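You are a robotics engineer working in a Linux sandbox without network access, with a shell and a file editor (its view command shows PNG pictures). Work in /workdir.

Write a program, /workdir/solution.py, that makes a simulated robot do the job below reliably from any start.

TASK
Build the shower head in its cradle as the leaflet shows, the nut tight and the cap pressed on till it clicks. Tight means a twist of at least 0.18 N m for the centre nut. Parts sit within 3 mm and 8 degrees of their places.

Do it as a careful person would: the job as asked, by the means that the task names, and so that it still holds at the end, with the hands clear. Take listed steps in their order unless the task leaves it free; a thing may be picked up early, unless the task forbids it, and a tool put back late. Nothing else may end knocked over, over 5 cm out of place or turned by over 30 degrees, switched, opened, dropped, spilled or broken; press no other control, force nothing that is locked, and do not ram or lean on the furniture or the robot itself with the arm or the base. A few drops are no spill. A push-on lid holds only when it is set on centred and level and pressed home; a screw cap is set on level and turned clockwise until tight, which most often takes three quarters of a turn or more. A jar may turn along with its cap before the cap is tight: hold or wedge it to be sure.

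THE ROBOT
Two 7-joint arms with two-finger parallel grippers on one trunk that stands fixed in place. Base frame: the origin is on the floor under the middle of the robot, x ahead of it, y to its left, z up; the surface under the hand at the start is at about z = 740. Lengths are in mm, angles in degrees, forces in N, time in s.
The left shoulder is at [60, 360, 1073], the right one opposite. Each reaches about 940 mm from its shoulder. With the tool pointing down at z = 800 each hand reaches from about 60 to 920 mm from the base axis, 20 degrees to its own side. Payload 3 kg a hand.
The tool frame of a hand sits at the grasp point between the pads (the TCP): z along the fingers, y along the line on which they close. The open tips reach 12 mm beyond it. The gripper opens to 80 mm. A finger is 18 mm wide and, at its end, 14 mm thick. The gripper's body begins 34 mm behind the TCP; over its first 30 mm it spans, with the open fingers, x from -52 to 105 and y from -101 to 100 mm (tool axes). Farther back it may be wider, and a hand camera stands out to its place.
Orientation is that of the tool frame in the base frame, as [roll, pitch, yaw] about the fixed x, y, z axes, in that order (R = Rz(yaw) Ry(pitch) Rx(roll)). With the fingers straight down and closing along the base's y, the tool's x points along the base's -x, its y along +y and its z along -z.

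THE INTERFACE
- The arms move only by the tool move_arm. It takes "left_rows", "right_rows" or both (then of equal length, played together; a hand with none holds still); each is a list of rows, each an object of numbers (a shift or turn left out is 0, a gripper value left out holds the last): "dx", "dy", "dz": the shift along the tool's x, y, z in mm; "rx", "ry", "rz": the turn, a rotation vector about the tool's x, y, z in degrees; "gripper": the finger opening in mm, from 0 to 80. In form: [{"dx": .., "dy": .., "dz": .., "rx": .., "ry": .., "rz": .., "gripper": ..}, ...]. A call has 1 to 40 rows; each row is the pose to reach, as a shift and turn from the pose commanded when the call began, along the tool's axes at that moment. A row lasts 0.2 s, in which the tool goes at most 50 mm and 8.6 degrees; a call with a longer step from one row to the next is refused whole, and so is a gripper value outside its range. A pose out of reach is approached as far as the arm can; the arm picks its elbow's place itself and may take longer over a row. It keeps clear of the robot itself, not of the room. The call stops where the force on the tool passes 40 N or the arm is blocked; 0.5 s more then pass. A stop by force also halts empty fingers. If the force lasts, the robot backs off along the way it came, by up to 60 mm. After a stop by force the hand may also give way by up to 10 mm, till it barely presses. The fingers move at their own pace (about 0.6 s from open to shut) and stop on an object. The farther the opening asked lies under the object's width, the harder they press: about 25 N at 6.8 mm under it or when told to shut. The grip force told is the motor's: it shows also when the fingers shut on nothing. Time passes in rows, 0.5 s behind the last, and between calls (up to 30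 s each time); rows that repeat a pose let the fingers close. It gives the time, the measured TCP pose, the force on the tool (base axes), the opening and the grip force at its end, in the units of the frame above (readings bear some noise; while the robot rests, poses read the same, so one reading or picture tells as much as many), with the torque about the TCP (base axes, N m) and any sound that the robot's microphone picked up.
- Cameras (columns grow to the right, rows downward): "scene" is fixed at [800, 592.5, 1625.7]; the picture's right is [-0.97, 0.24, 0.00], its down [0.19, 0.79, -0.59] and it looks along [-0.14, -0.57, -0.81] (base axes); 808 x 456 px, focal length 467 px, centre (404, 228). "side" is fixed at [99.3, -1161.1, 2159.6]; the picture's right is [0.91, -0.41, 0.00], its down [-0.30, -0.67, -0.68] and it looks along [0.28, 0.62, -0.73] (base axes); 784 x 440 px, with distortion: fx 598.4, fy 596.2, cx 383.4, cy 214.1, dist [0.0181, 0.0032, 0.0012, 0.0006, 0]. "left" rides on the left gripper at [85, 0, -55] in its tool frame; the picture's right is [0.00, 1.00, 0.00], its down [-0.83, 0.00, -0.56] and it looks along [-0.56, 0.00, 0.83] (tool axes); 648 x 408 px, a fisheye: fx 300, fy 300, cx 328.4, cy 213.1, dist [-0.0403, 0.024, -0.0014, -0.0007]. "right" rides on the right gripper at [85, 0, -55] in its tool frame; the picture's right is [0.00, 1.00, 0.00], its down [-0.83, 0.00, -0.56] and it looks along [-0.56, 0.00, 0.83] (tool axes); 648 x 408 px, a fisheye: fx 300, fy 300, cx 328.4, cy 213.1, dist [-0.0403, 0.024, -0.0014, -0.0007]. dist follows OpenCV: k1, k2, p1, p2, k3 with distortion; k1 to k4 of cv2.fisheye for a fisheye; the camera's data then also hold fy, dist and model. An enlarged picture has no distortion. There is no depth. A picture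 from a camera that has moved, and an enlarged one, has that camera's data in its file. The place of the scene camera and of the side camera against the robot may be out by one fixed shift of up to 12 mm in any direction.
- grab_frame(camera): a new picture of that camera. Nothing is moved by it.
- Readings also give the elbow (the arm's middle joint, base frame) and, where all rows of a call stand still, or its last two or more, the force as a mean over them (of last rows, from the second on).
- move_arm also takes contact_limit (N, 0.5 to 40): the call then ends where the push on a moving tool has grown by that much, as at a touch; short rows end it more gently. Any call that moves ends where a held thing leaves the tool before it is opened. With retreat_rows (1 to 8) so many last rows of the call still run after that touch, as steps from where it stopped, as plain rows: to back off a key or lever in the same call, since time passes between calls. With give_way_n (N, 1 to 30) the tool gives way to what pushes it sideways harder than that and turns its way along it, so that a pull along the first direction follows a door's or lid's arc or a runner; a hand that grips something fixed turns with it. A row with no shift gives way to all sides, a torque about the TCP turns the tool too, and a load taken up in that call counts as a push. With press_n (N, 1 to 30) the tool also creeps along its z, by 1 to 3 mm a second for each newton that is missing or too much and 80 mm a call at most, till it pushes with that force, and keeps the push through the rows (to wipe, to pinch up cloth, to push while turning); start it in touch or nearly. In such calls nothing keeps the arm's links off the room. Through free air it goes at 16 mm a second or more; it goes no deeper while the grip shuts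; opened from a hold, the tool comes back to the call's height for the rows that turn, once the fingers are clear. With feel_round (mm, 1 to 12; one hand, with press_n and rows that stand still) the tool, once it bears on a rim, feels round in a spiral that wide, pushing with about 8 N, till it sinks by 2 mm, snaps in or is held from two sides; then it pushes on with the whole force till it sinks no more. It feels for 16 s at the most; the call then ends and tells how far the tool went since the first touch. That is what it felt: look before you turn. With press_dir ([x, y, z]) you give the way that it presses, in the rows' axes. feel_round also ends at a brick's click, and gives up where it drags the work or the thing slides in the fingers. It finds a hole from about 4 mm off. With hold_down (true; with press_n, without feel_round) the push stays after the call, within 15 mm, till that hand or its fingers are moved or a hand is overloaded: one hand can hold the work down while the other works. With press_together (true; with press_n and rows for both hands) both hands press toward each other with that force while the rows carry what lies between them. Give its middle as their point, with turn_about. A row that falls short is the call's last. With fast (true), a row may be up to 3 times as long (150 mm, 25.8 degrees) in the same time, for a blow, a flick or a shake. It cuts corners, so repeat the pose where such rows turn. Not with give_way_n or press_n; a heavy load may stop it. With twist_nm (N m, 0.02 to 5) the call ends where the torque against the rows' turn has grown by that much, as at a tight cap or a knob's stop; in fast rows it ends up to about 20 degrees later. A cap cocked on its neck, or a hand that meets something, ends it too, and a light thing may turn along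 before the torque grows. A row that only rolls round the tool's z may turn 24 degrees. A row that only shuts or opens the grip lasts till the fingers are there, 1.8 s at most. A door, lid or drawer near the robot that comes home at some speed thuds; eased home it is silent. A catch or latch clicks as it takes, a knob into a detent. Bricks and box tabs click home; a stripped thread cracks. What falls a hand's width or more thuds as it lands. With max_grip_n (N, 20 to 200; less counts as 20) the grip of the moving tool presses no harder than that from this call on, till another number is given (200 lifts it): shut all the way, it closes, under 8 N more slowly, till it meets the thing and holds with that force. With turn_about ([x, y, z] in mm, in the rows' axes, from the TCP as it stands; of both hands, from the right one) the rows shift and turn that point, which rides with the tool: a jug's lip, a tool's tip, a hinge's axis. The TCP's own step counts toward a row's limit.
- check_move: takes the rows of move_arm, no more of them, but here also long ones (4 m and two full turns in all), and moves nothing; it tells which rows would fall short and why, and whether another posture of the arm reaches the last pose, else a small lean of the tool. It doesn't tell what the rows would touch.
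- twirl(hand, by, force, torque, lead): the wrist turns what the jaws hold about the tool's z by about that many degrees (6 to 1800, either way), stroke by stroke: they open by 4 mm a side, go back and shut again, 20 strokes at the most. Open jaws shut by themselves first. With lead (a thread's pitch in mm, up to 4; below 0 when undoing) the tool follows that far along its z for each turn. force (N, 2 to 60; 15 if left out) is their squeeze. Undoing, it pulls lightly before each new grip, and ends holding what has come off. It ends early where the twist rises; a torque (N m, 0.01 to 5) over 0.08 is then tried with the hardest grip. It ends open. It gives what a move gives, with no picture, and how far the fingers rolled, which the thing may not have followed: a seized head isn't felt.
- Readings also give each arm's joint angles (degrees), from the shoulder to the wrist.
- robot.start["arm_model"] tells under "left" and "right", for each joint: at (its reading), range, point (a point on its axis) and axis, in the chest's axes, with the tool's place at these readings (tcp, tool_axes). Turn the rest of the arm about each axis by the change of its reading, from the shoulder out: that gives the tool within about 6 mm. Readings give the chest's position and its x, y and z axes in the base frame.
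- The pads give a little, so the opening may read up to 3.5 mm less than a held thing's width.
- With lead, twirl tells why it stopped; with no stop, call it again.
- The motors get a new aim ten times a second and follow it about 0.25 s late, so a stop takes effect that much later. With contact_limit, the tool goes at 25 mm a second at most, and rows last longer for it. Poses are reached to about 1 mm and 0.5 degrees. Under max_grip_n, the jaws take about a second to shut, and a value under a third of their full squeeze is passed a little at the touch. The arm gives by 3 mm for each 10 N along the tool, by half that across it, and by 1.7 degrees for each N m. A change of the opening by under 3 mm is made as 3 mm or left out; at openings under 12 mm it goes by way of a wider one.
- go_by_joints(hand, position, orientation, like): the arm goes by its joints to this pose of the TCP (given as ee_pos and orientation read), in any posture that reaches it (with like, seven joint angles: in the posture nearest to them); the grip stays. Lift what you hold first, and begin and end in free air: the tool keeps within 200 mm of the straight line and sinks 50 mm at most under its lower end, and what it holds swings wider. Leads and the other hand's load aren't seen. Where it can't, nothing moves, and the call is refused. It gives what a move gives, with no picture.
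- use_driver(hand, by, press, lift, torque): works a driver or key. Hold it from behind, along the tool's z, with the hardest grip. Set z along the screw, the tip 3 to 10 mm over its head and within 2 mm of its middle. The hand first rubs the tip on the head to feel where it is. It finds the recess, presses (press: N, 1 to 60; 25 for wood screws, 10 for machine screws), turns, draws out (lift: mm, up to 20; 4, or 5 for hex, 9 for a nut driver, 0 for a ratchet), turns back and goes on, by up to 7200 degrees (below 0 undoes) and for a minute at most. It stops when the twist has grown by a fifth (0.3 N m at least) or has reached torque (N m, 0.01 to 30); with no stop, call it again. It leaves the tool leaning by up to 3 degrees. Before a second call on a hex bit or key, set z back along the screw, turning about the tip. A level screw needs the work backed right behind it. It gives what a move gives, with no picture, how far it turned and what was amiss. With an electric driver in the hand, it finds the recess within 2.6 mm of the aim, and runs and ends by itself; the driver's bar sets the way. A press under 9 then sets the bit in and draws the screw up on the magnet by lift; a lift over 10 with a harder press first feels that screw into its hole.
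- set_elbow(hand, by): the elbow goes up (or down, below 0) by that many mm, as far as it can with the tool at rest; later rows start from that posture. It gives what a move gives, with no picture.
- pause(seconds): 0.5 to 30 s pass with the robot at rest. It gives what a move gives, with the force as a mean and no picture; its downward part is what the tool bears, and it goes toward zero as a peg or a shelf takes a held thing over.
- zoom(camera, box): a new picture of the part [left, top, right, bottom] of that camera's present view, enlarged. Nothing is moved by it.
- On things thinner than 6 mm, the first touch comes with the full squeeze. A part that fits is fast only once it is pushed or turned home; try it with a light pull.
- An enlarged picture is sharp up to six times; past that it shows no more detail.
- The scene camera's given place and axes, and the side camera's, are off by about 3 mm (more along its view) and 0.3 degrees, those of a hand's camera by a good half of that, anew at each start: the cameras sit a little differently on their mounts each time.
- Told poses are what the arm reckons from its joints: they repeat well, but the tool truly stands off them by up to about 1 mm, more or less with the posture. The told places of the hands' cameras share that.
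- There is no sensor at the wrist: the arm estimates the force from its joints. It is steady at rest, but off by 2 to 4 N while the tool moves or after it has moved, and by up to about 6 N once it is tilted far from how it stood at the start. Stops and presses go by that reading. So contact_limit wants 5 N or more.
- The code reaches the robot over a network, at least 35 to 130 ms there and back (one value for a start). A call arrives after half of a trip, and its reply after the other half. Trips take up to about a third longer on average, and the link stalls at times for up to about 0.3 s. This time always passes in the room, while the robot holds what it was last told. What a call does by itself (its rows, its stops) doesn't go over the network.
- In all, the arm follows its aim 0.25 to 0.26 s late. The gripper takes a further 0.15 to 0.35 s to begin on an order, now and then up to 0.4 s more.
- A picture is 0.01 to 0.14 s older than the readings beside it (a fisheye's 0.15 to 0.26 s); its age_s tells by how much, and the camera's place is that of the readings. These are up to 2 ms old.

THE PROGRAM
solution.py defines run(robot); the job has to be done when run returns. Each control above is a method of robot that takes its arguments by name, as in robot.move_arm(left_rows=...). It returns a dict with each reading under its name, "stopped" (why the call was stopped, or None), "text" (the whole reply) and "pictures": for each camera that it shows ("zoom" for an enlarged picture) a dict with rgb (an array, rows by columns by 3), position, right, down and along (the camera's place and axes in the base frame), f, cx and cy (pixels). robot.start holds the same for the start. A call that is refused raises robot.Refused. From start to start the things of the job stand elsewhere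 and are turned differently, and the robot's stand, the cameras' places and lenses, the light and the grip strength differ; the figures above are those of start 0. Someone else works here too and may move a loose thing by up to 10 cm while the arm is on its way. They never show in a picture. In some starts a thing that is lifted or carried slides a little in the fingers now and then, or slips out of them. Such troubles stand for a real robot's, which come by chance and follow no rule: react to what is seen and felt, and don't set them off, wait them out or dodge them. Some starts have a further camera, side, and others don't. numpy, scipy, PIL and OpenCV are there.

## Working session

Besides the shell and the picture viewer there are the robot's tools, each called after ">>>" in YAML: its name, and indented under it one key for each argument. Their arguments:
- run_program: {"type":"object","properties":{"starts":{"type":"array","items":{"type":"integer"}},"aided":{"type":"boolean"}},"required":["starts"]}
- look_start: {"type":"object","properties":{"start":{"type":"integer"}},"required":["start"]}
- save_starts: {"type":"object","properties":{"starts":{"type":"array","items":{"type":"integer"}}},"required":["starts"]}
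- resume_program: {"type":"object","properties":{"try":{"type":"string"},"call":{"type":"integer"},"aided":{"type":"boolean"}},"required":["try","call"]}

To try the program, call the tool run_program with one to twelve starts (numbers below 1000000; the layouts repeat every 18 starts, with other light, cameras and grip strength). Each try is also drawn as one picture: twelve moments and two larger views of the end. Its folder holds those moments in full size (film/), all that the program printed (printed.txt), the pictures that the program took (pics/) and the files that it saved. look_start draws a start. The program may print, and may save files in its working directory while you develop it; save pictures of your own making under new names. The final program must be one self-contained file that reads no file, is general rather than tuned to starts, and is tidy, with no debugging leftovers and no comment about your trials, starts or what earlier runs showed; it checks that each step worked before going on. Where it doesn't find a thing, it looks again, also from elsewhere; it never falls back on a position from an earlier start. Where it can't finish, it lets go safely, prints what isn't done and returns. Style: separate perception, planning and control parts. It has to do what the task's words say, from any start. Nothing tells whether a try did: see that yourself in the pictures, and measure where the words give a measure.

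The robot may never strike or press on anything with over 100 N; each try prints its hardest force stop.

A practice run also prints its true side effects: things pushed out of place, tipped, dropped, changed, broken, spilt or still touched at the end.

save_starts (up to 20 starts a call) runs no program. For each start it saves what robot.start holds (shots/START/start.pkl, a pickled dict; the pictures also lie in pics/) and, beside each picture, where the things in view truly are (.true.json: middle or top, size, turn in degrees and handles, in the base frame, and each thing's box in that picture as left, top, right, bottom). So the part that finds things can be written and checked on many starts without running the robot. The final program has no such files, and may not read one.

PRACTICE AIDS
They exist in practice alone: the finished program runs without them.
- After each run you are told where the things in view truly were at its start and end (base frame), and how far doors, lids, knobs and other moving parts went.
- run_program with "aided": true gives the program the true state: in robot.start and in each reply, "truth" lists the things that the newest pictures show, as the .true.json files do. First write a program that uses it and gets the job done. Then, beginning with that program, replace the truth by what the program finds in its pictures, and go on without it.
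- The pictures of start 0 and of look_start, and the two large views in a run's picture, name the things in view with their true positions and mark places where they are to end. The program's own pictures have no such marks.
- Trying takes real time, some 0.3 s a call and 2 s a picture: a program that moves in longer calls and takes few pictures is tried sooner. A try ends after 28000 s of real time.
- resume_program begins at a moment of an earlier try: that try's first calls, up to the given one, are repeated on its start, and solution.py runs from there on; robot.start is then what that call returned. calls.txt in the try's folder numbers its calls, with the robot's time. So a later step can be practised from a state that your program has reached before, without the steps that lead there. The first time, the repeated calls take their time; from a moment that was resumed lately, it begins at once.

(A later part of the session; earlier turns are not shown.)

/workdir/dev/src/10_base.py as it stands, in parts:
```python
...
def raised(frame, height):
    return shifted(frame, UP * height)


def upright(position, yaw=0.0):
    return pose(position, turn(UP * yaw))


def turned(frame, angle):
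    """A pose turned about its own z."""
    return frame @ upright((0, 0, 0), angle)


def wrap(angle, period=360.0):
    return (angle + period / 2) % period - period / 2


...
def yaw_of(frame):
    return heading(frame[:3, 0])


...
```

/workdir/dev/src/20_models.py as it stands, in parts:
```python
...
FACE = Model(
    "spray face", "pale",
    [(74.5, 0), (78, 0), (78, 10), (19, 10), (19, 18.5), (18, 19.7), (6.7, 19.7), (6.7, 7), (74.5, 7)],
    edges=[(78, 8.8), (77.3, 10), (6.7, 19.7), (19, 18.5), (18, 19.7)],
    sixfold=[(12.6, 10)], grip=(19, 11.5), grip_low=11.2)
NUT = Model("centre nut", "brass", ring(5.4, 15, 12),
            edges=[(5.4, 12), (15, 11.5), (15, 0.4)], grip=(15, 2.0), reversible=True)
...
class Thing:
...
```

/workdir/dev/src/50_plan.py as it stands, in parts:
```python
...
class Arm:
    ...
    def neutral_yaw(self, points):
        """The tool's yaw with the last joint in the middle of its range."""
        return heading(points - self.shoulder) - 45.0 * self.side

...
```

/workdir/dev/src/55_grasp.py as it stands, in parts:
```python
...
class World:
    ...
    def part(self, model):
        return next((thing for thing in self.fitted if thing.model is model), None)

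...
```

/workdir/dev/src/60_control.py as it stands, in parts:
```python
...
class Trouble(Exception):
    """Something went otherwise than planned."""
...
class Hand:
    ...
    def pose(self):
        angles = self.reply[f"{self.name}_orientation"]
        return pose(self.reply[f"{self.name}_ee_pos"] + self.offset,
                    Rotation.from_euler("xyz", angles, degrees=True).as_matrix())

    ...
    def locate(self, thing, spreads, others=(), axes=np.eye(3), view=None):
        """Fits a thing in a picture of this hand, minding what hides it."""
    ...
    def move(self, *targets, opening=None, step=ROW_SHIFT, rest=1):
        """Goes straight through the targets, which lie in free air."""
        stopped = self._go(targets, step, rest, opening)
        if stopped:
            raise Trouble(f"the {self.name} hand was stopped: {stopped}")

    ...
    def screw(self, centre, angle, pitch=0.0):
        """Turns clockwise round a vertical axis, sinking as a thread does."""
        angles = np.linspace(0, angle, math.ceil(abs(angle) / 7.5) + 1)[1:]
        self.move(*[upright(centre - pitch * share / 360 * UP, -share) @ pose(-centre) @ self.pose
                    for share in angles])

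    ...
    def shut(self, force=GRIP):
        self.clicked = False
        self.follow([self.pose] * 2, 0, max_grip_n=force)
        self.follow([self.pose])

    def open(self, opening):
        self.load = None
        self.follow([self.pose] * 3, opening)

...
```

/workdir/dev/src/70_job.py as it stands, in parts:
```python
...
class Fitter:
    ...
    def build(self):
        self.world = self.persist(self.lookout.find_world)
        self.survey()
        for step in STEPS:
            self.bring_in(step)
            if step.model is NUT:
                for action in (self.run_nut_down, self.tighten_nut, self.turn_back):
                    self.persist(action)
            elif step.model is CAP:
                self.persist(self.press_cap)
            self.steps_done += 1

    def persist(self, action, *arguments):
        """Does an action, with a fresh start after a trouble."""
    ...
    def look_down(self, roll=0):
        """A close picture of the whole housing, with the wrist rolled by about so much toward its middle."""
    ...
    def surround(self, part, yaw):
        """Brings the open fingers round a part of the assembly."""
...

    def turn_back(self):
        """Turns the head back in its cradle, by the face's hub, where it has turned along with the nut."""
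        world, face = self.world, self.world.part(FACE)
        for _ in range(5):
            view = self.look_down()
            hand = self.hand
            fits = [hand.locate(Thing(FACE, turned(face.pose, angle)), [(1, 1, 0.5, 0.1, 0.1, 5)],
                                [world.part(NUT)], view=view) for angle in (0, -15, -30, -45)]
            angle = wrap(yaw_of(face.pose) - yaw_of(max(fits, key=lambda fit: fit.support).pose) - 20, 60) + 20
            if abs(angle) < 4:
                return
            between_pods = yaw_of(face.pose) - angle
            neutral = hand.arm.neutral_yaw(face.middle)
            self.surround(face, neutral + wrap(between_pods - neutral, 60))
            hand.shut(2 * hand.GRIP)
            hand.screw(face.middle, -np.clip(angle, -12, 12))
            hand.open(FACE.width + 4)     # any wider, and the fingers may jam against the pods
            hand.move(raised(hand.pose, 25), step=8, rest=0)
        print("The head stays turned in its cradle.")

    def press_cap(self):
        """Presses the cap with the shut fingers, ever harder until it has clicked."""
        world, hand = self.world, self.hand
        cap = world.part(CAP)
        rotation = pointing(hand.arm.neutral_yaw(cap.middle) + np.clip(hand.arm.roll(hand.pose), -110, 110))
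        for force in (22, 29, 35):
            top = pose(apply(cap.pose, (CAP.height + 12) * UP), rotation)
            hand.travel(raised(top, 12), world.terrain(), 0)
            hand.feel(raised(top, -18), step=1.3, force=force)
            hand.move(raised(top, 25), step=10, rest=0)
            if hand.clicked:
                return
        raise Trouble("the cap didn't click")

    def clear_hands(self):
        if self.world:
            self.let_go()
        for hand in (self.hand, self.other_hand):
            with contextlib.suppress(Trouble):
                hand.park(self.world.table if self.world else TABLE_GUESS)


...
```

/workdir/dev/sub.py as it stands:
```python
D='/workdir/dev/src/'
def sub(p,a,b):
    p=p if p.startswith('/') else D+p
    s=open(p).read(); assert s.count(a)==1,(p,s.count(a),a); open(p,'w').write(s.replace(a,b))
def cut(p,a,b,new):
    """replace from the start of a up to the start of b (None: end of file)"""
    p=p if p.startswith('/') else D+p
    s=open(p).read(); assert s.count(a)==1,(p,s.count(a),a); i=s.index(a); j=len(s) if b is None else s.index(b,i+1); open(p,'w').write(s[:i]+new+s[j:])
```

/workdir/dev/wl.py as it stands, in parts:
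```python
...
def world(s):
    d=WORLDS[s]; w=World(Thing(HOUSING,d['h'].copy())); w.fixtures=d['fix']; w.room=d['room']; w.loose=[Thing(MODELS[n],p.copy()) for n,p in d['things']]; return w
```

```bash
cd /workdir; awk '/>> turn_back/{p=1} p' runs/033_start213/log.txt | grep "TRUE.*\(housing\|carrier\|face\|nut\)\|max_grip\|fit.*spray face.*sup 0.[7-9]\|press_cap\|bring_in" | cut -c1-130 | head -50; echo; awk '/>> turn_back/{exit} 1' runs/033_start213/log.txt | grep "TRUE.*\(housing\|carrier\|face\|nut\)" | tail -8; echo; awk '/>> run_nut_down/{p=1} /turn_back/{exit} p' runs/037_start311/log.txt | grep "TRUE.*\(housing\)\|max_grip\|>> tighten\|<< nut_gap\|<< short" | cut -c1-90
```

```text
   fit3 #130 spray face [ 699.12 -101.63  815.99] tilt 0.0 yaw -21.5 sup 0.76 n 437 (moved [-0.54 -0.17  0.44])
   fit4 #130 spray face [ 699.12 -101.63  815.99] tilt 0.0 yaw -21.5 sup 0.76 n 437 (moved [-0.53 -0.17  0.45])
   fit5 #130 spray face [ 699.11 -101.63  815.98] tilt 0.0 yaw -21.5 sup 0.76 n 437 (moved [-0.54 -0.17  0.44])
   TRUE #133 pod carrier [700.0, -101.0, 814.0] yaw -171.0 tilt 0
   TRUE #133 spray face [700.0, -101.0, 825.0] yaw 128.0 tilt 0
   TRUE #133 centre nut [700.0, -101.0, 841.0] yaw -119.0 tilt 0
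   TRUE #133 shower housing [700.0, -101.0, 796.0] yaw -111.0 tilt 0
#133 t=2538.4 L  n=2 g=0.0 {'max_grip_n': 60.0} -> [699.9, -100.7, 837.7] [-179.8, -0.2, 98.4] F[1.2, 0.9, -0.2] T[-0.13, 0.19, 0.
   TRUE #135 pod carrier [700.0, -101.0, 814.0] yaw -161.0 tilt 0
   TRUE #135 spray face [700.0, -101.0, 825.0] yaw 139.0 tilt 0
   TRUE #135 centre nut [700.0, -101.0, 841.0] yaw -109.0 tilt 0
   TRUE #135 shower housing [700.0, -101.0, 795.0] yaw -100.0 tilt 0
   TRUE #136 shower housing [700.0, -101.0, 796.0] yaw -100.0 tilt 0
   fit7 #139 spray face [ 700.23 -101.16  816.13] tilt 0.0 yaw -11.0 sup 0.76 n 434 (moved [0.57 0.29 0.58])
   fit8 #139 spray face [ 700.22 -101.16  816.12] tilt 0.0 yaw -11.1 sup 0.75 n 434 (moved [0.57 0.29 0.58])
#142 t=2553.3 L  n=2 g=0.0 {'max_grip_n': 60.0} -> [699.6, -100.8, 837.7] [180.0, 0.0, 109.3] F[0.7, -0.4, 2.2] T[0.0, 0.09, 0.12]
   fit11 #148 spray face [ 699.3  -101.3   816.03] tilt 0.0 yaw -2.9 sup 0.75 n 435 (moved [-0.35  0.16  0.49])
   fit12 #148 spray face [ 699.3  -101.3   816.03] tilt 0.0 yaw -2.9 sup 0.74 n 435 (moved [-0.35  0.16  0.49])
   fit14 #148 spray face [ 699.3  -101.3   816.04] tilt 0.0 yaw -62.9 sup 0.76 n 434 (moved [-0.35  0.15  0.5 ])

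   TRUE #108 shower housing [699.0, -101.0, 796.0] yaw -93.0 tilt 0
   TRUE #111 centre nut [700.0, -101.0, 841.0] yaw -102.0 tilt 0
   TRUE #114 centre nut [699.0, -101.0, 841.0] yaw -102.0 tilt 0
   TRUE #126 pod carrier [699.0, -102.0, 814.0] yaw -171.0 tilt 0
   TRUE #126 spray face [699.0, -101.0, 825.0] yaw 128.0 tilt 0
   TRUE #126 centre nut [699.0, -101.0, 841.0] yaw -119.0 tilt 0
   TRUE #126 shower housing [699.0, -101.0, 796.0] yaw -111.0 tilt 0
   TRUE #127 pod carrier [699.0, -101.0, 814.0] yaw -171.0 tilt 0

<< nut_gap 8.381387282299286
#499 t=893.3 L  n=2 g=0.0 {'max_grip_n': 30.0} -> [650.7, 0.5, 857.2] [179.9, -0.1, -128.1
   TRUE #501 shower housing [649.0, 0.0, 796.0] yaw -90.0 tilt 0
   TRUE #502 shower housing [649.0, 0.0, 796.0] yaw -91.0 tilt 0
<< nut_gap 7.495317914442197
#507 t=913.5 L  n=2 g=0.0 {'max_grip_n': 30.0} -> [649.7, 0.4, 855.6] [179.7, 0.1, -128.7]
   TRUE #510 shower housing [649.0, 1.0, 796.0] yaw -91.0 tilt 0
<< nut_gap 6.486444138020104
#515 t=933.9 L  n=2 g=0.0 {'max_grip_n': 30.0} -> [649.0, 0.7, 855.9] [-179.9, -0.1, -128.
<< nut_gap 5.134005398649222
#523 t=954.6 L  n=2 g=0.0 {'max_grip_n': 30.0} -> [649.4, 1.0, 854.6] [179.4, 0.2, -128.7]
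<< nut_gap 4.3147788815546875
#531 t=975.4 L  n=2 g=0.0 {'max_grip_n': 30.0} -> [649.4, 1.5, 853.6] [-179.9, 0.1, -128.7
<< nut_gap 3.0876888155454054
#539 t=996.0 L  n=2 g=0.0 {'max_grip_n': 30.0} -> [649.2, 1.0, 852.1] [-179.9, 0.2, -128.3
   TRUE #542 shower housing [649.0, 1.0, 796.0] yaw -91.0 tilt 1
<< nut_gap 2.293270024162055
   TRUE #547 shower housing [649.0, 1.0, 796.0] yaw -92.0 tilt 0
#547 t=1017.2 L  n=2 g=0.0 {'max_grip_n': 30.0} -> [649.3, 1.0, 851.1] [-179.7, 0.0, -128.
<< nut_gap 1.4227348378862672
>> tighten_nut   [call 554]
<< nut_gap 1.261736955210793
#561 t=1051.9 L  n=2 g=0.0 {'max_grip_n': 30.0} -> [649.6, 1.6, 851.0] [179.8, 0.0, 94.0] 
<< short_stroke False
#571 t=1065.2 L  n=2 g=0.0 {'max_grip_n': 30.0} -> [649.4, 0.5, 850.4] [180.0, 0.3, 93.9] 
<< short_stroke False
#581 t=1078.1 L  n=2 g=0.0 {'max_grip_n': 30.0} -> [649.5, 1.5, 849.9] [179.9, -0.3, 93.8]
<< short_stroke False
#591 t=1091.1 L  n=2 g=0.0 {'max_grip_n': 30.0} -> [649.6, 1.3, 850.1] [-180.0, -0.1, 94.2
<< short_stroke True
#601 t=1103.8 L  n=2 g=0.0 {'max_grip_n': 30.0} -> [649.6, 0.9, 849.5] [-179.8, 0.1, 94.0]
   TRUE #603 shower housing [650.0, 1.0, 796.0] yaw -92.0 tilt 0
   TRUE #604 shower housing [650.0, 0.0, 796.0] yaw -93.0 tilt 0
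<< short_stroke True
   TRUE #611 shower housing [650.0, 1.0, 796.0] yaw -93.0 tilt 0
#611 t=1116.6 L  n=2 g=0.0 {'max_grip_n': 30.0} -> [650.5, 1.7, 849.3] [180.0, 0.2, 93.8] 
<< short_stroke True
<< nut_gap 0.1759845117080232
```

```bash
cd /workdir; cat dev/e10.py; PYTHONPATH=dev python3 - <<'E'
from sub import *
cut('70_job.py','    def turn_back(self):','    def press_cap(self):','''    def head_turn(self):
        """Looks how far the head has turned along with the nut, which is clockwise."""
        face, view = self.world.part(FACE), self.look_down()
        fit = max((self.hand.locate(Thing(FACE, turned(face.pose, angle)), [(1, 1, 0.5, 0.1, 0.1, 5)],
                                    [self.world.part(NUT)], view=view) for angle in range(0, 60, 15)),
                  key=lambda fit: fit.support)
        if fit.support < 0.55:
            raise Trouble("the spray face doesn't show clearly")
        face.pose = upright([*fit.pose[:2, 3], face.pose[2, 3]], yaw_of(fit.pose))
        return wrap(-yaw_of(face.pose) - 20, 60) + 20

    def turn_back(self):
        """Sets the head straight in its cradle again, by the face's hub."""
        face = self.world.part(FACE)
        for go in range(5):
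            angle = self.head_turn()
            if abs(angle) < 1.3 + 0.4 * go:
                return
            hand = self.hand
            neutral = hand.arm.neutral_yaw(face.middle)
            self.surround(face, neutral + wrap(yaw_of(face.pose) - neutral, 60))    # between the pods
            hand.shut(2 * hand.GRIP)
            hand.screw(face.middle, -np.clip(angle + 0.7 * np.sign(angle), -12, 12))
            hand.open(FACE.width + 4)     # any wider, and the fingers may jam against the pods
            hand.move(raised(hand.pose, 25), step=8, rest=0)
        raise Trouble("the head doesn't come straight in its cradle")

''')
sub('70_job.py','''                for action in (self.run_nut_down, self.tighten_nut, self.turn_back):
                    self.persist(action)
''','''                self.persist(self.run_nut_down)
                self.persist(self.tighten_nut)
                try:
                    self.turn_back()
                except Trouble as trouble:
                    print(f"The head may stand a little turned: {trouble}.")
                    self.clear_hands()
''')
E
for d in runs/037* runs/034_start30[0-46-8]; do f=$(ls $d/states | grep turn_back); n=${f%_turn*}; echo $d $f $(grep -o "^#[0-9]* t=" $d/log.txt | tr -dc '0-9\n' | awk -v n=$n '$1<=n{m=$1} END{print m}') $(awk '/>> turn_back/{p=1} /bring_in trim/{p=0} p' $d/log.txt | grep fit | head -1 | grep -o "yaw.*sup [0-9.]*"); done
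```

```text
FILES = ['030_start212/states/101_retrieve.pkl', '030_start211/states/673_retrieve.pkl', '030_start210/states/313_retrieve.pkl',
         '030_start213/states/1190_tighten_nut.pkl']
def experiment(robot):
    f, name, args = revive(robot, FILES)
    if name == 'retrieve':
        f.retrieve(*args); f.bring_in(STEPS[f.steps_done])
    elif name == 'tighten_nut':
        f.persist(f.tighten_nut)
        nut = f.world.part(NUT); h = f.hand
        f.surround(nut, h.arm.neutral_yaw(nut.middle)); h.shut(90); h.screw(nut.middle, 24); h.open(40); h.move(raised(h.pose, 25), step=8)
        f.persist(f.turn_back)
    f.clear_hands()
runs/037_start305 553_turn_back.pkl 552 yaw -2.3 sup 0.80
runs/037_start309 532_turn_back.pkl 531 yaw 0.5 sup 0.80
runs/037_start310 517_turn_back.pkl 516 yaw -2.3 sup 0.81
runs/037_start311 624_turn_back.pkl 623 yaw -3.2 sup 0.81
runs/037_start312 512_turn_back.pkl 511 yaw -1.9 sup 0.80
runs/037_start313 534_turn_back.pkl 533 yaw -2.1 sup 0.80
runs/034_start300 560_turn_back.pkl 559 yaw -2.2 sup 0.79
runs/034_start301 490_turn_back.pkl 489 yaw -2.4 sup 0.79
runs/034_start302 527_turn_back.pkl 526 yaw -3.5 sup 0.81
runs/034_start303 704_turn_back.pkl 703 yaw -2.9 sup 0.78
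runs/034_start304 619_turn_back.pkl 618 yaw -2.9 sup 0.79
runs/034_start306 535_turn_back.pkl 534 yaw -1.9 sup 0.79
runs/034_start307 604_turn_back.pkl 603 yaw -2.0 sup 0.80
runs/034_start308 521_turn_back.pkl 520 yaw -3.6 sup 0.77
```

```bash
cd /workdir; ls; diff -r dev/src dev/old/src_038; cat dev/e10.py; cat dev/build.sh; cat dev/yawline.py
```

```text
dev
log.txt
pics
runs
shots
solution.py
start0
view
diff -r dev/src/70_job.py dev/old/src_038/70_job.py
87,93c87,88
<                 self.persist(self.run_nut_down)
<                 self.persist(self.tighten_nut)
<                 try:
<                     self.turn_back()
<                 except Trouble as trouble:
<                     print(f"The head may stand a little turned: {trouble}.")
<                     self.clear_hands()
---
>                 for action in (self.run_nut_down, self.tighten_nut, self.turn_back):
>                     self.persist(action)
498,508d492
<     def head_turn(self):
<         """Looks how far the head has turned along with the nut, which is clockwise."""
<         face, view = self.world.part(FACE), self.look_down()
<         fit = max((self.hand.locate(Thing(FACE, turned(face.pose, angle)), [(1, 1, 0.5, 0.1, 0.1, 5)],
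<                                     [self.world.part(NUT)], view=view) for angle in range(0, 60, 15)),
<                   key=lambda fit: fit.support)
<         if fit.support < 0.55:
<             raise Trouble("the spray face doesn't show clearly")
<         face.pose = upright([*fit.pose[:2, 3], face.pose[2, 3]], yaw_of(fit.pose))
<         return wrap(-yaw_of(face.pose) - 20, 60) + 20
< 
510,515c494,497
<         """Sets the head straight in its cradle again, by the face's hub."""
<         face = self.world.part(FACE)
<         for go in range(5):
<             angle = self.head_turn()
<             if abs(angle) < 1.3 + 0.4 * go:
<                 return
---
>         """Turns the head back in its cradle, by the face's hub, where it has turned along with the nut."""
>         world, face = self.world, self.world.part(FACE)
>         for _ in range(5):
>             view = self.look_down()
516a499,504
>             fits = [hand.locate(Thing(FACE, turned(face.pose, angle)), [(1, 1, 0.5, 0.1, 0.1, 5)],
>                                 [world.part(NUT)], view=view) for angle in (0, -15, -30, -45)]
>             angle = wrap(yaw_of(face.pose) - yaw_of(max(fits, key=lambda fit: fit.support).pose) - 20, 60) + 20
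>             if abs(angle) < 4:
>                 return
>             between_pods = yaw_of(face.pose) - angle
518c506
<             self.surround(face, neutral + wrap(yaw_of(face.pose) - neutral, 60))    # between the pods
---
>             self.surround(face, neutral + wrap(between_pods - neutral, 60))
520c508
<             hand.screw(face.middle, -np.clip(angle + 0.7 * np.sign(angle), -12, 12))
---
>             hand.screw(face.middle, -np.clip(angle, -12, 12))
523c511
<         raise Trouble("the head doesn't come straight in its cradle")
---
>         print("The head stays turned in its cradle.")
FILES = ['030_start212/states/101_retrieve.pkl', '030_start211/states/673_retrieve.pkl', '030_start210/states/313_retrieve.pkl',
         '030_start213/states/1190_tighten_nut.pkl']
def experiment(robot):
    f, name, args = revive(robot, FILES)
    if name == 'retrieve':
        f.retrieve(*args); f.bring_in(STEPS[f.steps_done])
    elif name == 'tighten_nut':
        f.persist(f.tighten_nut)
        nut = f.world.part(NUT); h = f.hand
        f.surround(nut, h.arm.neutral_yaw(nut.middle)); h.shut(90); h.screw(nut.middle, 24); h.open(40); h.move(raised(h.pose, 25), step=8)
        f.persist(f.turn_back)
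    f.clear_hands()
#!/bin/bash
# build.sh [final | dev | experiment file]
cd /workdir
if [ "$1" = final ]; then cat dev/src/*.py > solution.py
else cat dev/src/*.py dev/hooks.py > solution.py; [ -f "$1" ] && cat "$1" >> solution.py; fi
python3 -c "import ast;ast.parse(open('solution.py').read())" && wc -l solution.py
import sys,re,numpy as np
for d in sys.argv[1:]:
    cur={}; out=[]; pods={}
    def snap(tag):
        if 'pod carrier' in cur and cur['pod carrier'][0][2]>810:
            h=cur['shower housing']; c=cur['pod carrier']; f=cur.get('spray face')
            w=lambda a:(a+90+30)%60-30
            out.append('%s h%+d c%+d%s'%(tag,w(h[1]),w(c[1]),' f%+d'%w(f[1]) if f and f[0][2]>820 else ''))
    for l in open(d+'/log.txt'):
        m=re.match(r'\s+TRUE #\d+ (.*) \[(.*)\] yaw (\S+)',l)
        if m:
            p=np.array(eval(m[2])); 
            if m[1].endswith(' pod'):
                if p[2]>819 and p[2]<823: h=cur['shower housing'][0]; pods[round(np.degrees(np.arctan2(*(p-h)[1::-1]))/60)%6]=p
            elif m[3]!='None': cur[m[1]]=(p,float(m[3]))
        m=re.match(r'>> (bring_in rain pod60|bring_in spray face|bring_in centre nut|tighten_nut|turn_back|press_cap)',l)
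        if m: snap(m[1].split()[-1][:5])
    snap('end'); h=cur['shower housing']
    err=lambda yaw:max(np.linalg.norm(p[:2]-h[0][:2]-46*np.array([np.cos(a:=np.radians(60*k+yaw)),np.sin(a)])) for k,p in pods.items()) if pods else 0
    print(d[5:],' | '.join(out),' maxerr housing %.1f world %.1f'%(err(h[1]+90),err(0)))
```

```bash
cd /workdir; wc -l dev/src/*; cat dev/src/70_job.py
```

```text
   111 dev/src/10_base.py
   219 dev/src/20_models.py
   191 dev/src/30_fit.py
    23 dev/src/35_calib.py
   218 dev/src/40_detect.py
    85 dev/src/45_stray.py
    72 dev/src/50_plan.py
   504 dev/src/55_grasp.py
   208 dev/src/60_control.py
   556 dev/src/70_job.py
  2187 total


# ------------------------------------------------------------------- the job

class Lookout:
    """Takes the pictures from which the world is known."""
    VIEWPOINTS = [(520, 420, -18), (690, 420, -18), (780, 400, 0),      # x, y to the hand's side, lean
                  (780, 130, 0), (690, 130, -18), (520, 130, -18)]
    SHIFTS = [(0, 0), (-45, 70), (-10, -70)]

    def __init__(self, hands):
        self.hands, self.rounds = hands, 0

    def _top_view(self, table, viewpoints):
        """Each round looks from somewhat elsewhere."""
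        ahead, aside = self.SHIFTS[self.rounds % len(self.SHIFTS)]
        self.rounds += 1
        views = []
        for hand in self.hands:
            hand.park(table)
        for hand in self.hands:
            for x, y, lean in viewpoints:
                hand.move(pose([x + ahead, hand.arm.side * y + aside, table + 300], pointing(0, lean)), opening=80)
                views.append(hand.look())
            hand.park(table)
        return TopView(views, table)

    def find_world(self):
        """Finds the housing and calibrates both cameras on it."""
        for viewpoints in (self.VIEWPOINTS[4:5], self.VIEWPOINTS, self.VIEWPOINTS):
            housing = self._top_view(TABLE_GUESS, viewpoints).find_housing()
            if housing:
                break
        else:
            raise Trouble("the housing is nowhere to be seen")
        places = [self._calibrate(hand, housing)[:3, 3] for hand in self.hands]
        for hand, place in zip(self.hands, places):
            hand.offset = np.mean(places, axis=0) - place
        self.rounds = 0
        return World(Thing(HOUSING, pose(np.mean(places, axis=0))))

    @staticmethod
    def _calibrate(hand, housing):
        """Looks at the housing from several sides; gives its pose as this hand sees it."""
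        centre = apply(housing.pose, RIM * UP)
        sightings = []
        for roll, lean, distance in ((80, 0, 260), (100, 0, 190), (0, 0, 190),
                                     (-45, 20, 205), (-45, -22, 175), (-100, 0, 190)):
            tool = hand.viewpoint(centre, hand.arm.neutral_yaw(centre) + hand.arm.side * roll, lean, distance)
            if hand.arm.reaches(tool):
                hand.move(tool, rest=2)
                fit = hand.locate(housing, [(5, 5, 5, 0.3, 0.3, 0), (9, 9, 9, 0.3, 0.3, 0)])
                if fit.support > 0.6:
                    sightings.append((hand.pose, inverse(hand.pose @ hand.mount) @ fit.pose))
        hand.park(housing.pose[2, 3])
        if len(sightings) < 3:
            raise Trouble(f"the {hand.name} camera doesn't show the housing clearly")
        hand.mount, place = calibrate(hand.mount, sightings)
        return place

    def survey(self, world):
        world.update(self._top_view(world.table, self.VIEWPOINTS))


class Fitter:
    """Builds the shower head step by step."""
    ATTEMPTS = 6
    HOVER, HOVER_LARGE = 60, 95
    HOLDING_FORCE = 18
    NUDGES = [(0, 0), (0.7, 0), (-0.8, 0), (0, 0.8), (0, -0.8), (1.5, 0), (-1.5, 0)]

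    def __init__(self, robot):
        self.hands = [Hand(robot, name) for name in ("left", "right")]
        self.arms = [hand.arm for hand in self.hands]
        self.hand = self.hands[0]
        self.lookout = Lookout(self.hands)
        self.world = None
        self.taken = None       # the part that was picked up and not put back, as it lay
        self.steps_done = 0

    def build(self):
        self.world = self.persist(self.lookout.find_world)
        self.survey()
        for step in STEPS:
            self.bring_in(step)
            if step.model is NUT:
                self.persist(self.run_nut_down)
                self.persist(self.tighten_nut)
                try:
                    self.turn_back()
                except Trouble as trouble:
                    print(f"The head may stand a little turned: {trouble}.")
                    self.clear_hands()
            elif step.model is CAP:
                self.persist(self.press_cap)
            self.steps_done += 1

    def persist(self, action, *arguments):
        """Does an action, with a fresh start after a trouble."""
        for _ in range(2):
            try:
                return action(*arguments)
            except Trouble as trouble:
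                self.recover(trouble)
        return action(*arguments)

    def recover(self, trouble):
        if isinstance(trouble, DeadEnd):
            raise trouble
        print(f"Trying again: {trouble}.")
        self.clear_hands()

    def survey(self):
        self.persist(self.lookout.survey, self.world)

    def use(self, arm):
        """Makes this arm's hand the working one and gets the other out of its way."""
        if self.hand.arm is not arm:
            self.hand.park(self.world.table)
            self.hand = self.other_hand
        return self.hand

    @property
    def other_hand(self):
        return next(hand for hand in self.hands if hand is not self.hand)

    # getting a part into its place

    def bring_in(self, step):
        """Fetches and fits the step's part, until a look into the housing shows it in its place."""
        world = self.world
        for attempt in range(self.ATTEMPTS):
            self.taken = None
            try:
                self.gather()
                self.take(self.choose(step), fitting(step, world))
                self.insert(step)
            except Trouble as trouble:
                self.recover(trouble)
            for roll in (0, 45):
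                part = self.persist(self.inspect, step, roll)
                if part and self.is_seated(part, step):
                    world.add_fitted(part, step)
                    return
            if part:
                print(f"Trying again: the {step.model.name} lies in the housing, but not in its place.")
                self.retrieve(step.model, part)
            elif self.taken or attempt:
                self.retrieve((self.taken or step).model)
            else:
                self.survey()
        raise DeadEnd(f"the {step.model.name} could not be put in")

    def retrieve(self, model, stray=None):
        """Sets a part that may have gone astray upright on the table again, and surveys the table."""
        world = self.world
        for _ in range(7):
            try:
                stray = stray or self.find_stray(model)
                if stray is None:
                    return
                world.loose = [stray, *(thing for thing in world.loose if thing.model is not model
                                        or np.linalg.norm(thing.middle - stray.middle) > 25)]
                grasp = plan_grasp(self.arms, stray, world) or plan_clearing(self.arms, [stray], world)
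                if grasp is None:
                    raise Trouble(f"the fingers don't get at the {model.name} where it has fallen")
                self.take(grasp)
                self.put_aside()
            except Trouble as trouble:
                self.recover(trouble)
            stray = None
        self.survey()

    def find_stray(self, model):
        """Looks for a part that lies astray, first in and round the housing, then on the table."""
        world = self.world
        stray = self.hunt(model, apply(world.housing.pose, LEDGE * UP), HOUSING.radius + model.radius * model.large)
        if stray:
            return stray
        self.survey()
        places = [thing.middle for thing in world.loose if thing.model is model and not model.large]
        return next(filter(None, (self.hunt(model, place, 14) for place in places)), None)

    def hunt(self, model, centre, reach):
        """The part, if it lies astray within reach of a point."""
        world = self.world
        hand = self.use(min(self.arms, key=lambda arm: np.linalg.norm(centre - arm.shoulder)))
        views = hand.look_round(centre, reach + model.radius + 10, 300 if model.large else 200, world.terrain())
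        if not views:
            return None
        known = world.things(without=[thing for thing in world.loose if thing.model is model])
        terrain = Terrain(world.table, world.fixtures, known)
        rest = functools.partial(terrain.overlap, margin=1)
        part = Hunt(views, model, world.table_tint, known, rest).find(centre, reach)
        return part if part and part.is_astray(world.table) else None

    def gather(self):
        """As long as the seal is loose, it draws out the parts that lie where the fingers hardly get at them."""
        world = self.world
        for _ in range(5):
            grasp, raking = plan_gathering(self.arms, world)
            if grasp is None:
                return
            grasp = self.take(grasp, raking)
            if raking:
                hand, ring = self.hand, grasp.plan.tool @ inverse(grasp.local)
                hand.travel(raised(grasp.plan.tool, POST_TOP), world.terrain())
                self.check_load()
                self.sweep(grasp.plan.part, ring @ inverse(hand.load.pose), grasp.plan.way)
            self.put_aside()
            self.survey()

    def sweep(self, part, start, way):
        """From above its start, the hand goes down behind a part and takes it along the table."""
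        hand = self.hand
        blockers = self.world.things() + ([hand.held] if hand.load else [])
        fit = hand.locate(part, [(2, 2, 0.7, 0.2, 0.2, 0)], blockers)
        if fit.support > 0.55:
            start = shifted(start, (fit.pose - part.pose)[:3, 3] * [1, 1, 0])
        hand.move(raised(start, 90), rest=2)
        if hand.feel(start, step=5) and hand.pose[2, 3] > start[2, 3] + 4:
            raise Trouble(f"the way down behind the {part.model.name} is blocked")
        hand.feel(shifted(start, way), step=4)
        part.pose = shifted(part.pose, way - Sweeper.IDLE * unit(way))
        above = raised(shifted(hand.pose, -5 * unit(way)), 25)
        hand.move(raised(above, -24), above, step=5, rest=0)

    def choose(self, step):
        """A grasp for the step's part; first it is got free, and what hides it is put aside."""
        world, moved, looks = self.world, [], 0
        while looks < 4 and len(moved) < 6:
            parts = [thing for thing in world.loose if thing.model is step.model]
            purpose = fitting(step, world)
            grasp = cheapest(plan_grasp(self.arms, part, world, purpose) for part in parts if not world.covering(part))
            if grasp:
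                return grasp
            if push := plan_push(self.arms, parts, world):
                moved.append(step.model)
                self.use(push.arm).travel(raised(push.tool, POST_TOP), world.terrain(), 80)
                self.sweep(push.part, push.tool, push.way)
            elif (parts or looks) and (grasp := plan_clearing(self.arms, parts, world, moved)):
                moved.append(grasp.part.model)
                self.take(grasp)
                self.put_aside()
            else:
                looks += 1
            self.survey()
        raise DeadEnd(f"the {step.model.name} is nowhere to be {'reached' if parts else 'seen'}")

    def take(self, grasp, purpose=None):
        """Picks a part up, after a close look from above; gives the grasp that was used."""
        world, part, model = self.world, grasp.part, grasp.part.model
        spreads = ([(3, 3, 3, 2, 2, 3), (7, 7, 5, 4, 4, 5)] if model.large else
                   [(2, 2, 0.7, 0.2, 0.2, 0), (6, 6, 0.7, 0.2, 0.2, 0)])
        for _ in range(3):
            hand = self.use(grasp.arm)
            hand.travel(raised(grasp.tool, self.HOVER_LARGE if model.large else self.HOVER),
                        world.terrain(), grasp.opening)
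            fit = hand.locate(part, spreads, world.things())
            if fit.support > 0.55:
                part.pose = fit.pose
            elif not part.tipped:
                world.missed.append(part)
                raise Trouble(f"the {model.name} isn't where it was seen")
            if world.terrain(without=[part]).clearance(apply(grasp.tool, hand_points(grasp.width, grasp.opening))):
                break
            grasp = plan_grasp(self.arms, part, world, purpose)
            if grasp is None:
                raise Trouble(f"the fingers have no room round the {model.name}")
        else:
            raise Trouble(f"there is no clear way to the {model.name}")
        world.tried.append(grasp)
        near = shifted(grasp.tool, 8 * (UP if part.tipped else part.pose[:3, 2]))
        hand.move(raised(near, 20), step=20)
        if hand.feel(raised(near, 17), near, grasp.tool, step=4) and hand.pose[2, 3] > grasp.tool[2, 3] + 2:
            raise Trouble(f"the fingers met something over the {model.name}")
        load = Thing(model, inverse(hand.pose) @ part.pose)
        hand.shut()
        if not -3.6 < hand.opening - grasp.width < 1.5:
            raise Trouble(f"the fingers didn't close on the {model.name}")
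        hand.load, self.taken = load, part
        world.loose.remove(part)
        hand.move(raised(hand.pose, 15), step=5, rest=0)
        return grasp

    def check_load(self):
        if not self.measure_load():
            raise Trouble(f"the {self.hand.load.model.name} sits askew in the fingers")

    def measure_load(self):
        """Looks how the part sits in the fingers; tells whether it was found there."""
        hand, model = self.hand, self.hand.load.model
        across, axis = hand.pose[:3, 1], hand.held.pose[:3, 2]
        ahead = np.cross(across, axis) / np.linalg.norm(np.cross(across, axis))
        axes = np.column_stack([ahead, np.cross(axis, ahead), axis])
        spin = bool(model.sixfold)
        spreads = ([(3, 1, 2.5, 2, 1.5, 0), (8, 2, 8, 6, 5, 0)] if model.by_wall else
                   [(1.2, 1, 0.7, 0.5, 1, 2 * spin), (3, 1, 3, 1.5, 8, 5 * spin)])
        fit = hand.locate(hand.held, spreads, self.world.things(), axes)
        if fit.support > 0.55:
            hand.load.pose = inverse(hand.pose) @ fit.pose
        return fit.support > 0.55

    def sighted_seat(self, step):
        """The seat as this hand sees it now, by the part of the assembly that shows it best."""
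        world, hand = self.world, self.hand
        base = world.part(NUT) or world.part(FACE) or world.part(CARRIER) or world.housing
        seat = world.seat(step)
        if step.model.sixfold:      # the held disc hides the rest
            return seat
        fit = hand.locate(base, [(1, 1, 0.6, 0.1, 0.1, 1.5 * bool(base.model.sixfold))], [*world.things(), hand.held])
        if fit.support < 0.6 or fit.count < 50:
            return seat
        return upright(fit.pose[:3, 3], yaw_of(fit.pose)) @ inverse(base.pose) @ seat

    def insert(self, step):
        """Lowers the held part into its place, trying a little to each side where it catches."""
        world, hand = self.world, self.hand
        terrain = world.terrain()
        release = plan_release(hand.arm, hand.load, world.seat(step), terrain, step.drop + 2)
        if release is None:
            raise Trouble(f"there is no room for the fingers to put the {step.model.name} in")
        poise = raised(turned(world.seat(step), release.yaw), step.poise - step.seat)
        hand.travel(poise @ inverse(hand.load.pose), terrain)
        for nudge in self.NUDGES:
            self.check_load()
            yaws = [release.yaw] if step.model.sixfold else release.yaw + np.array([0, -2, 2, -4, 4])
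            release = plan_release(hand.arm, hand.load, world.seat(step), terrain, step.drop + 2, yaws=yaws)
            if release is None:
                raise Trouble(f"the {step.model.name} has slid too far in the fingers")
            facing = upright((0, 0, 0), hand.arm.yaw(hand.pose))
            seat = shifted(turned(self.sighted_seat(step), release.yaw), apply(facing, (*nudge, 0)))
            if self.lower_onto(seat, step, max(release.drop + 0.3, step.proud)):
                break
            hand.move(raised(hand.pose, step.poise + world.table - hand.held.pose[2, 3]), step=8, rest=2)
        else:
            raise Trouble(f"the {step.model.name} catches on its way in")
        if step.model is NUT:
            hand.screw(hand.held.middle, hand.arm.roll(hand.pose) + Arm.STROKE, THREAD_PITCH)
        hand.open(step.model.width + SLACK)
        hand.move(raised(hand.pose, 25), step=8, rest=0)

    def lower_onto(self, seat, step, height):
        """Centres the held part just over its guide and lowers it; tells whether it got down to the height."""
        hand = self.hand
        over_guide = raised(seat, step.guide + 1.8 - step.seat)
        hand.move(raised(seat, step.poise - 1 - step.seat) @ inverse(hand.load.pose), rest=0)
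        touched = hand.lower(raised(over_guide, 4), 0.6, step=5)
        for _ in range(4):
            touched = touched or hand.lower(over_guide, 0.6)
            if touched or apart(hand.held.pose, seat) < 0.35:
                break
        if not touched:
            hand.lower(raised(seat, height - 2 * bool(step.proud)), 0.3, step=3)
        return hand.held.pose[2, 3] < seat[2, 3] + height + 1.6

    def put_aside(self):
        """Sets the held part down on a bare spot of the table."""
        world, hand = self.world, self.hand
        spot = plan_parking(hand.arm, hand.load, hand.pose[:3, 3], world)
        if spot is None:
            spot = self.taken.pose
        hand.travel(raised(spot, 30) @ inverse(hand.load.pose), world.terrain())
        self.measure_load()
        hand.move(raised(spot, 20) @ inverse(hand.load.pose))
        hand.feel(raised(spot, 0.3) @ inverse(hand.load.pose))
        world.loose.append(hand.held)
        hand.open(hand.load.model.width + SLACK)
        hand.move(raised(hand.pose, 30), step=10, rest=0)
        self.taken = None

    def let_go(self):
        """Sets down what is held and lifts the hand clear."""
        hand = self.hand
        with contextlib.suppress(Trouble):
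            if hand.load:
                self.put_aside()
        with contextlib.suppress(Trouble):
            if hand.load or hand.opening > 3 and hand.squeeze > 8:
                hand.open(min(hand.opening + 8, 80))
        with contextlib.suppress(Trouble):
            hand.move(raised(hand.pose, max(0, self.world.table + 160 - hand.pose[2, 3])), step=15, rest=0)

    def look_down(self, roll=0):
        """A close picture of the whole housing, with the wrist rolled by about so much toward its middle."""
        centre = apply(self.world.housing.pose, RIM * UP)
        present = self.hand.arm.roll(self.hand.pose)
        rolls = sorted(range(-110, 111, 10), key=lambda other: abs(other - present + math.copysign(roll, present)))
        for hand, roll in itertools.product((self.hand, self.other_hand), rolls):
            tool = hand.viewpoint(centre, hand.arm.neutral_yaw(centre) + roll, 0, 190)
            if hand.arm.reaches(tool):
                self.use(hand.arm).travel(tool, self.world.terrain(), 80)
                return hand.zoom(centre, 92)
        raise DeadEnd("the housing stands out of reach")

    def inspect(self, step, roll):
        """Looks into the housing; gives the step's part if it is there."""
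        view = self.look_down(roll)
        world, hand = self.world, self.hand
        part = Thing(step.model, raised(world.seat(step), step.proud))
        for base in (world.housing, world.part(FACE) or world.part(CARRIER)):
            if base:
                spreads = [(1, 1, 0.5, 0.1, 0.1, 1.5 * bool(base.model.sixfold))]
                fit = hand.locate(base, spreads, [*world.things(), part], view=view)
                if fit.support > 0.6 and fit.count > 50:
                    if base is world.housing:
                        world.move_housing(fit.pose[:3, 3])
                    else:
                        base.pose = upright([*fit.pose[:2, 3], base.pose[2, 3]], yaw_of(fit.pose))
        part.pose = raised(world.seat(step), step.proud)
        spin = bool(step.model.sixfold)
        fit = hand.locate(part, [(0.7, 0.7, 1.5, 1, 1, 2 * spin), (3, 3, 6, 6, 6, 6 * spin)], world.things(),
                          view=view if step.model.large else None)
        return Thing(step.model, fit.pose) if fit.support > 0.63 else None

    def is_seated(self, part, step):
        seat, model = self.world.seat(step), step.model
        rise = part.pose[2, 3] - seat[2, 3]
        return (apart(part.pose, seat) < 2.2 and -2.5 < rise < step.proud + (2 if model.large else 2.9)
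                and tilt_of(part.pose) < (1.5 if model.large else 5)
                and (not model.sixfold or abs(wrap(yaw_of(part.pose) - yaw_of(seat), 60)) < 5))

    # the nut and the cap

    def nut_gap(self):
        """Looks how far the nut still is from its seat."""
        nut = self.world.part(NUT)
        fit = self.hand.locate(nut, [(0.6, 0.6, 1.2, 0.3, 0.3, 0), (1, 1, 3, 0.3, 0.3, 0)], self.world.things())
        if fit.support < 0.6:
            raise Trouble("the nut doesn't show on its thread")
        nut.pose = pose(fit.pose[:3, 3])
        return nut.pose[2, 3] - self.world.table - SHOULDER

    def surround(self, part, yaw):
        """Brings the open fingers round a part of the assembly."""
        hand, opening = self.hand, part.model.width + SLACK
        grip = pose(part.pose[:3, 3]) @ grip_pose(part.model, yaw, 0)
        if apart(hand.pose, grip) < 5 and abs(hand.pose[2, 3] - grip[2, 3]) < 5:
            hand.move(grip, rest=2)
            return
        hand.travel(raised(grip, 25), self.world.terrain(), opening)
        if hand.feel(grip, step=4) and hand.pose[2, 3] > grip[2, 3] + 2:
            raise Trouble(f"the fingers met something over the {part.model.name}")

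    def run_nut_down(self):
        """Long strokes while the nut runs freely."""
        hand, nut = self.hand, self.world.part(NUT)
        for _ in range(12):
            self.surround(nut, hand.arm.neutral_yaw(nut.middle) + Arm.STROKE)
            angle = min(2 * Arm.STROKE, (self.nut_gap() - 1.4) * 360 / THREAD_PITCH)
            if angle < 60:
                return
            hand.shut()
            hand.screw(nut.middle, angle, THREAD_PITCH)
            hand.open(NUT.width + SLACK)
            nut.pose = raised(nut.pose, -angle * THREAD_PITCH / 360)
        raise Trouble("the nut doesn't run down its thread")

    def tighten_nut(self):
        """Short strokes, with the other hand holding the work, until the fingers slip over the nut's corners."""
        world, hand, holder = self.world, self.hand, self.other_hand
        nut, holding = world.part(NUT), plan_holding(holder.arm, world)
        if holding is None:
            raise Trouble("the housing can't be held against the nut")
        start = holding.yaw + 180 * holder.arm.side + 24
        self.surround(nut, start)
        gap = self.nut_gap()
        holder.move(*holding.approach, opening=0)
        holder.move(holding.tool, step=10, rest=2)
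        holder.bear_down(self.HOLDING_FORCE)
        slips = 0
        for stroke in range(1, 25):
            slips = slips + 1 if self.short_stroke(nut) else 0
            if slips == 3:
                break
            nut.pose[2, 3] = world.table + SHOULDER + max(gap - stroke * 48 * THREAD_PITCH / 360, 0)
            self.surround(nut, start)
        holder.move(raised(holder.pose, 12), step=6, rest=0)
        holder.move(*holding.approach[::-1])
        holder.park(world.table)
        hand.move(raised(hand.pose, 25), step=8, rest=2)
        if slips < 3 or self.nut_gap() > 1.5:
            raise Trouble("the nut doesn't come tight")

    def short_stroke(self, nut):
        """Turns the nut by 48 degrees; tells whether its corners pushed the fingers apart instead."""
        hand, holder, openings = self.hand, self.other_hand, []
        hand.shut()
        for _ in range(6):
            holder.read(hand.reply)
            if not holder.bears_down:
                raise Trouble("the other hand doesn't hold the housing")
            hand.screw(nut.middle, 8)
            openings.append(hand.opening)
        hand.open(NUT.width + SLACK)
        return np.ptp(openings) > 0.35

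    def head_turn(self):
        """Looks how far the head has turned along with the nut, which is clockwise."""
        face, view = self.world.part(FACE), self.look_down()
        fit = max((self.hand.locate(Thing(FACE, turned(face.pose, angle)), [(1, 1, 0.5, 0.1, 0.1, 5)],
                                    [self.world.part(NUT)], view=view) for angle in range(0, 60, 15)),
                  key=lambda fit: fit.support)
        if fit.support < 0.55:
            raise Trouble("the spray face doesn't show clearly")
        face.pose = upright([*fit.pose[:2, 3], face.pose[2, 3]], yaw_of(fit.pose))
        return wrap(-yaw_of(face.pose) - 20, 60) + 20

    def turn_back(self):
        """Sets the head straight in its cradle again, by the face's hub."""
        face = self.world.part(FACE)
        for go in range(5):
            angle = self.head_turn()
            if abs(angle) < 1.3 + 0.4 * go:
                return
            hand = self.hand
            neutral = hand.arm.neutral_yaw(face.middle)
            self.surround(face, neutral + wrap(yaw_of(face.pose) - neutral, 60))    # between the pods
            hand.shut(2 * hand.GRIP)
            hand.screw(face.middle, -np.clip(angle + 0.7 * np.sign(angle), -12, 12))
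            hand.open(FACE.width + 4)     # any wider, and the fingers may jam against the pods
            hand.move(raised(hand.pose, 25), step=8, rest=0)
        raise Trouble("the head doesn't come straight in its cradle")

    def press_cap(self):
        """Presses the cap with the shut fingers, ever harder until it has clicked."""
        world, hand = self.world, self.hand
        cap = world.part(CAP)
        rotation = pointing(hand.arm.neutral_yaw(cap.middle) + np.clip(hand.arm.roll(hand.pose), -110, 110))
        for force in (22, 29, 35):
            top = pose(apply(cap.pose, (CAP.height + 12) * UP), rotation)
            hand.travel(raised(top, 12), world.terrain(), 0)
            hand.feel(raised(top, -18), step=1.3, force=force)
            hand.move(raised(top, 25), step=10, rest=0)
            if hand.clicked:
                return
        raise Trouble("the cap didn't click")

    def clear_hands(self):
        if self.world:
            self.let_go()
        for hand in (self.hand, self.other_hand):
            with contextlib.suppress(Trouble):
                hand.park(self.world.table if self.world else TABLE_GUESS)


def run(robot):
    fitter = Fitter(robot)
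    try:
        fitter.build()
        print("The shower head is built.")
    except Trouble as trouble:
        undone = ", ".join(step.model.name for step in STEPS[fitter.steps_done:])
        print(f"Stopped: {trouble}. Not done: {undone}.")
    finally:
        fitter.clear_hands()
```

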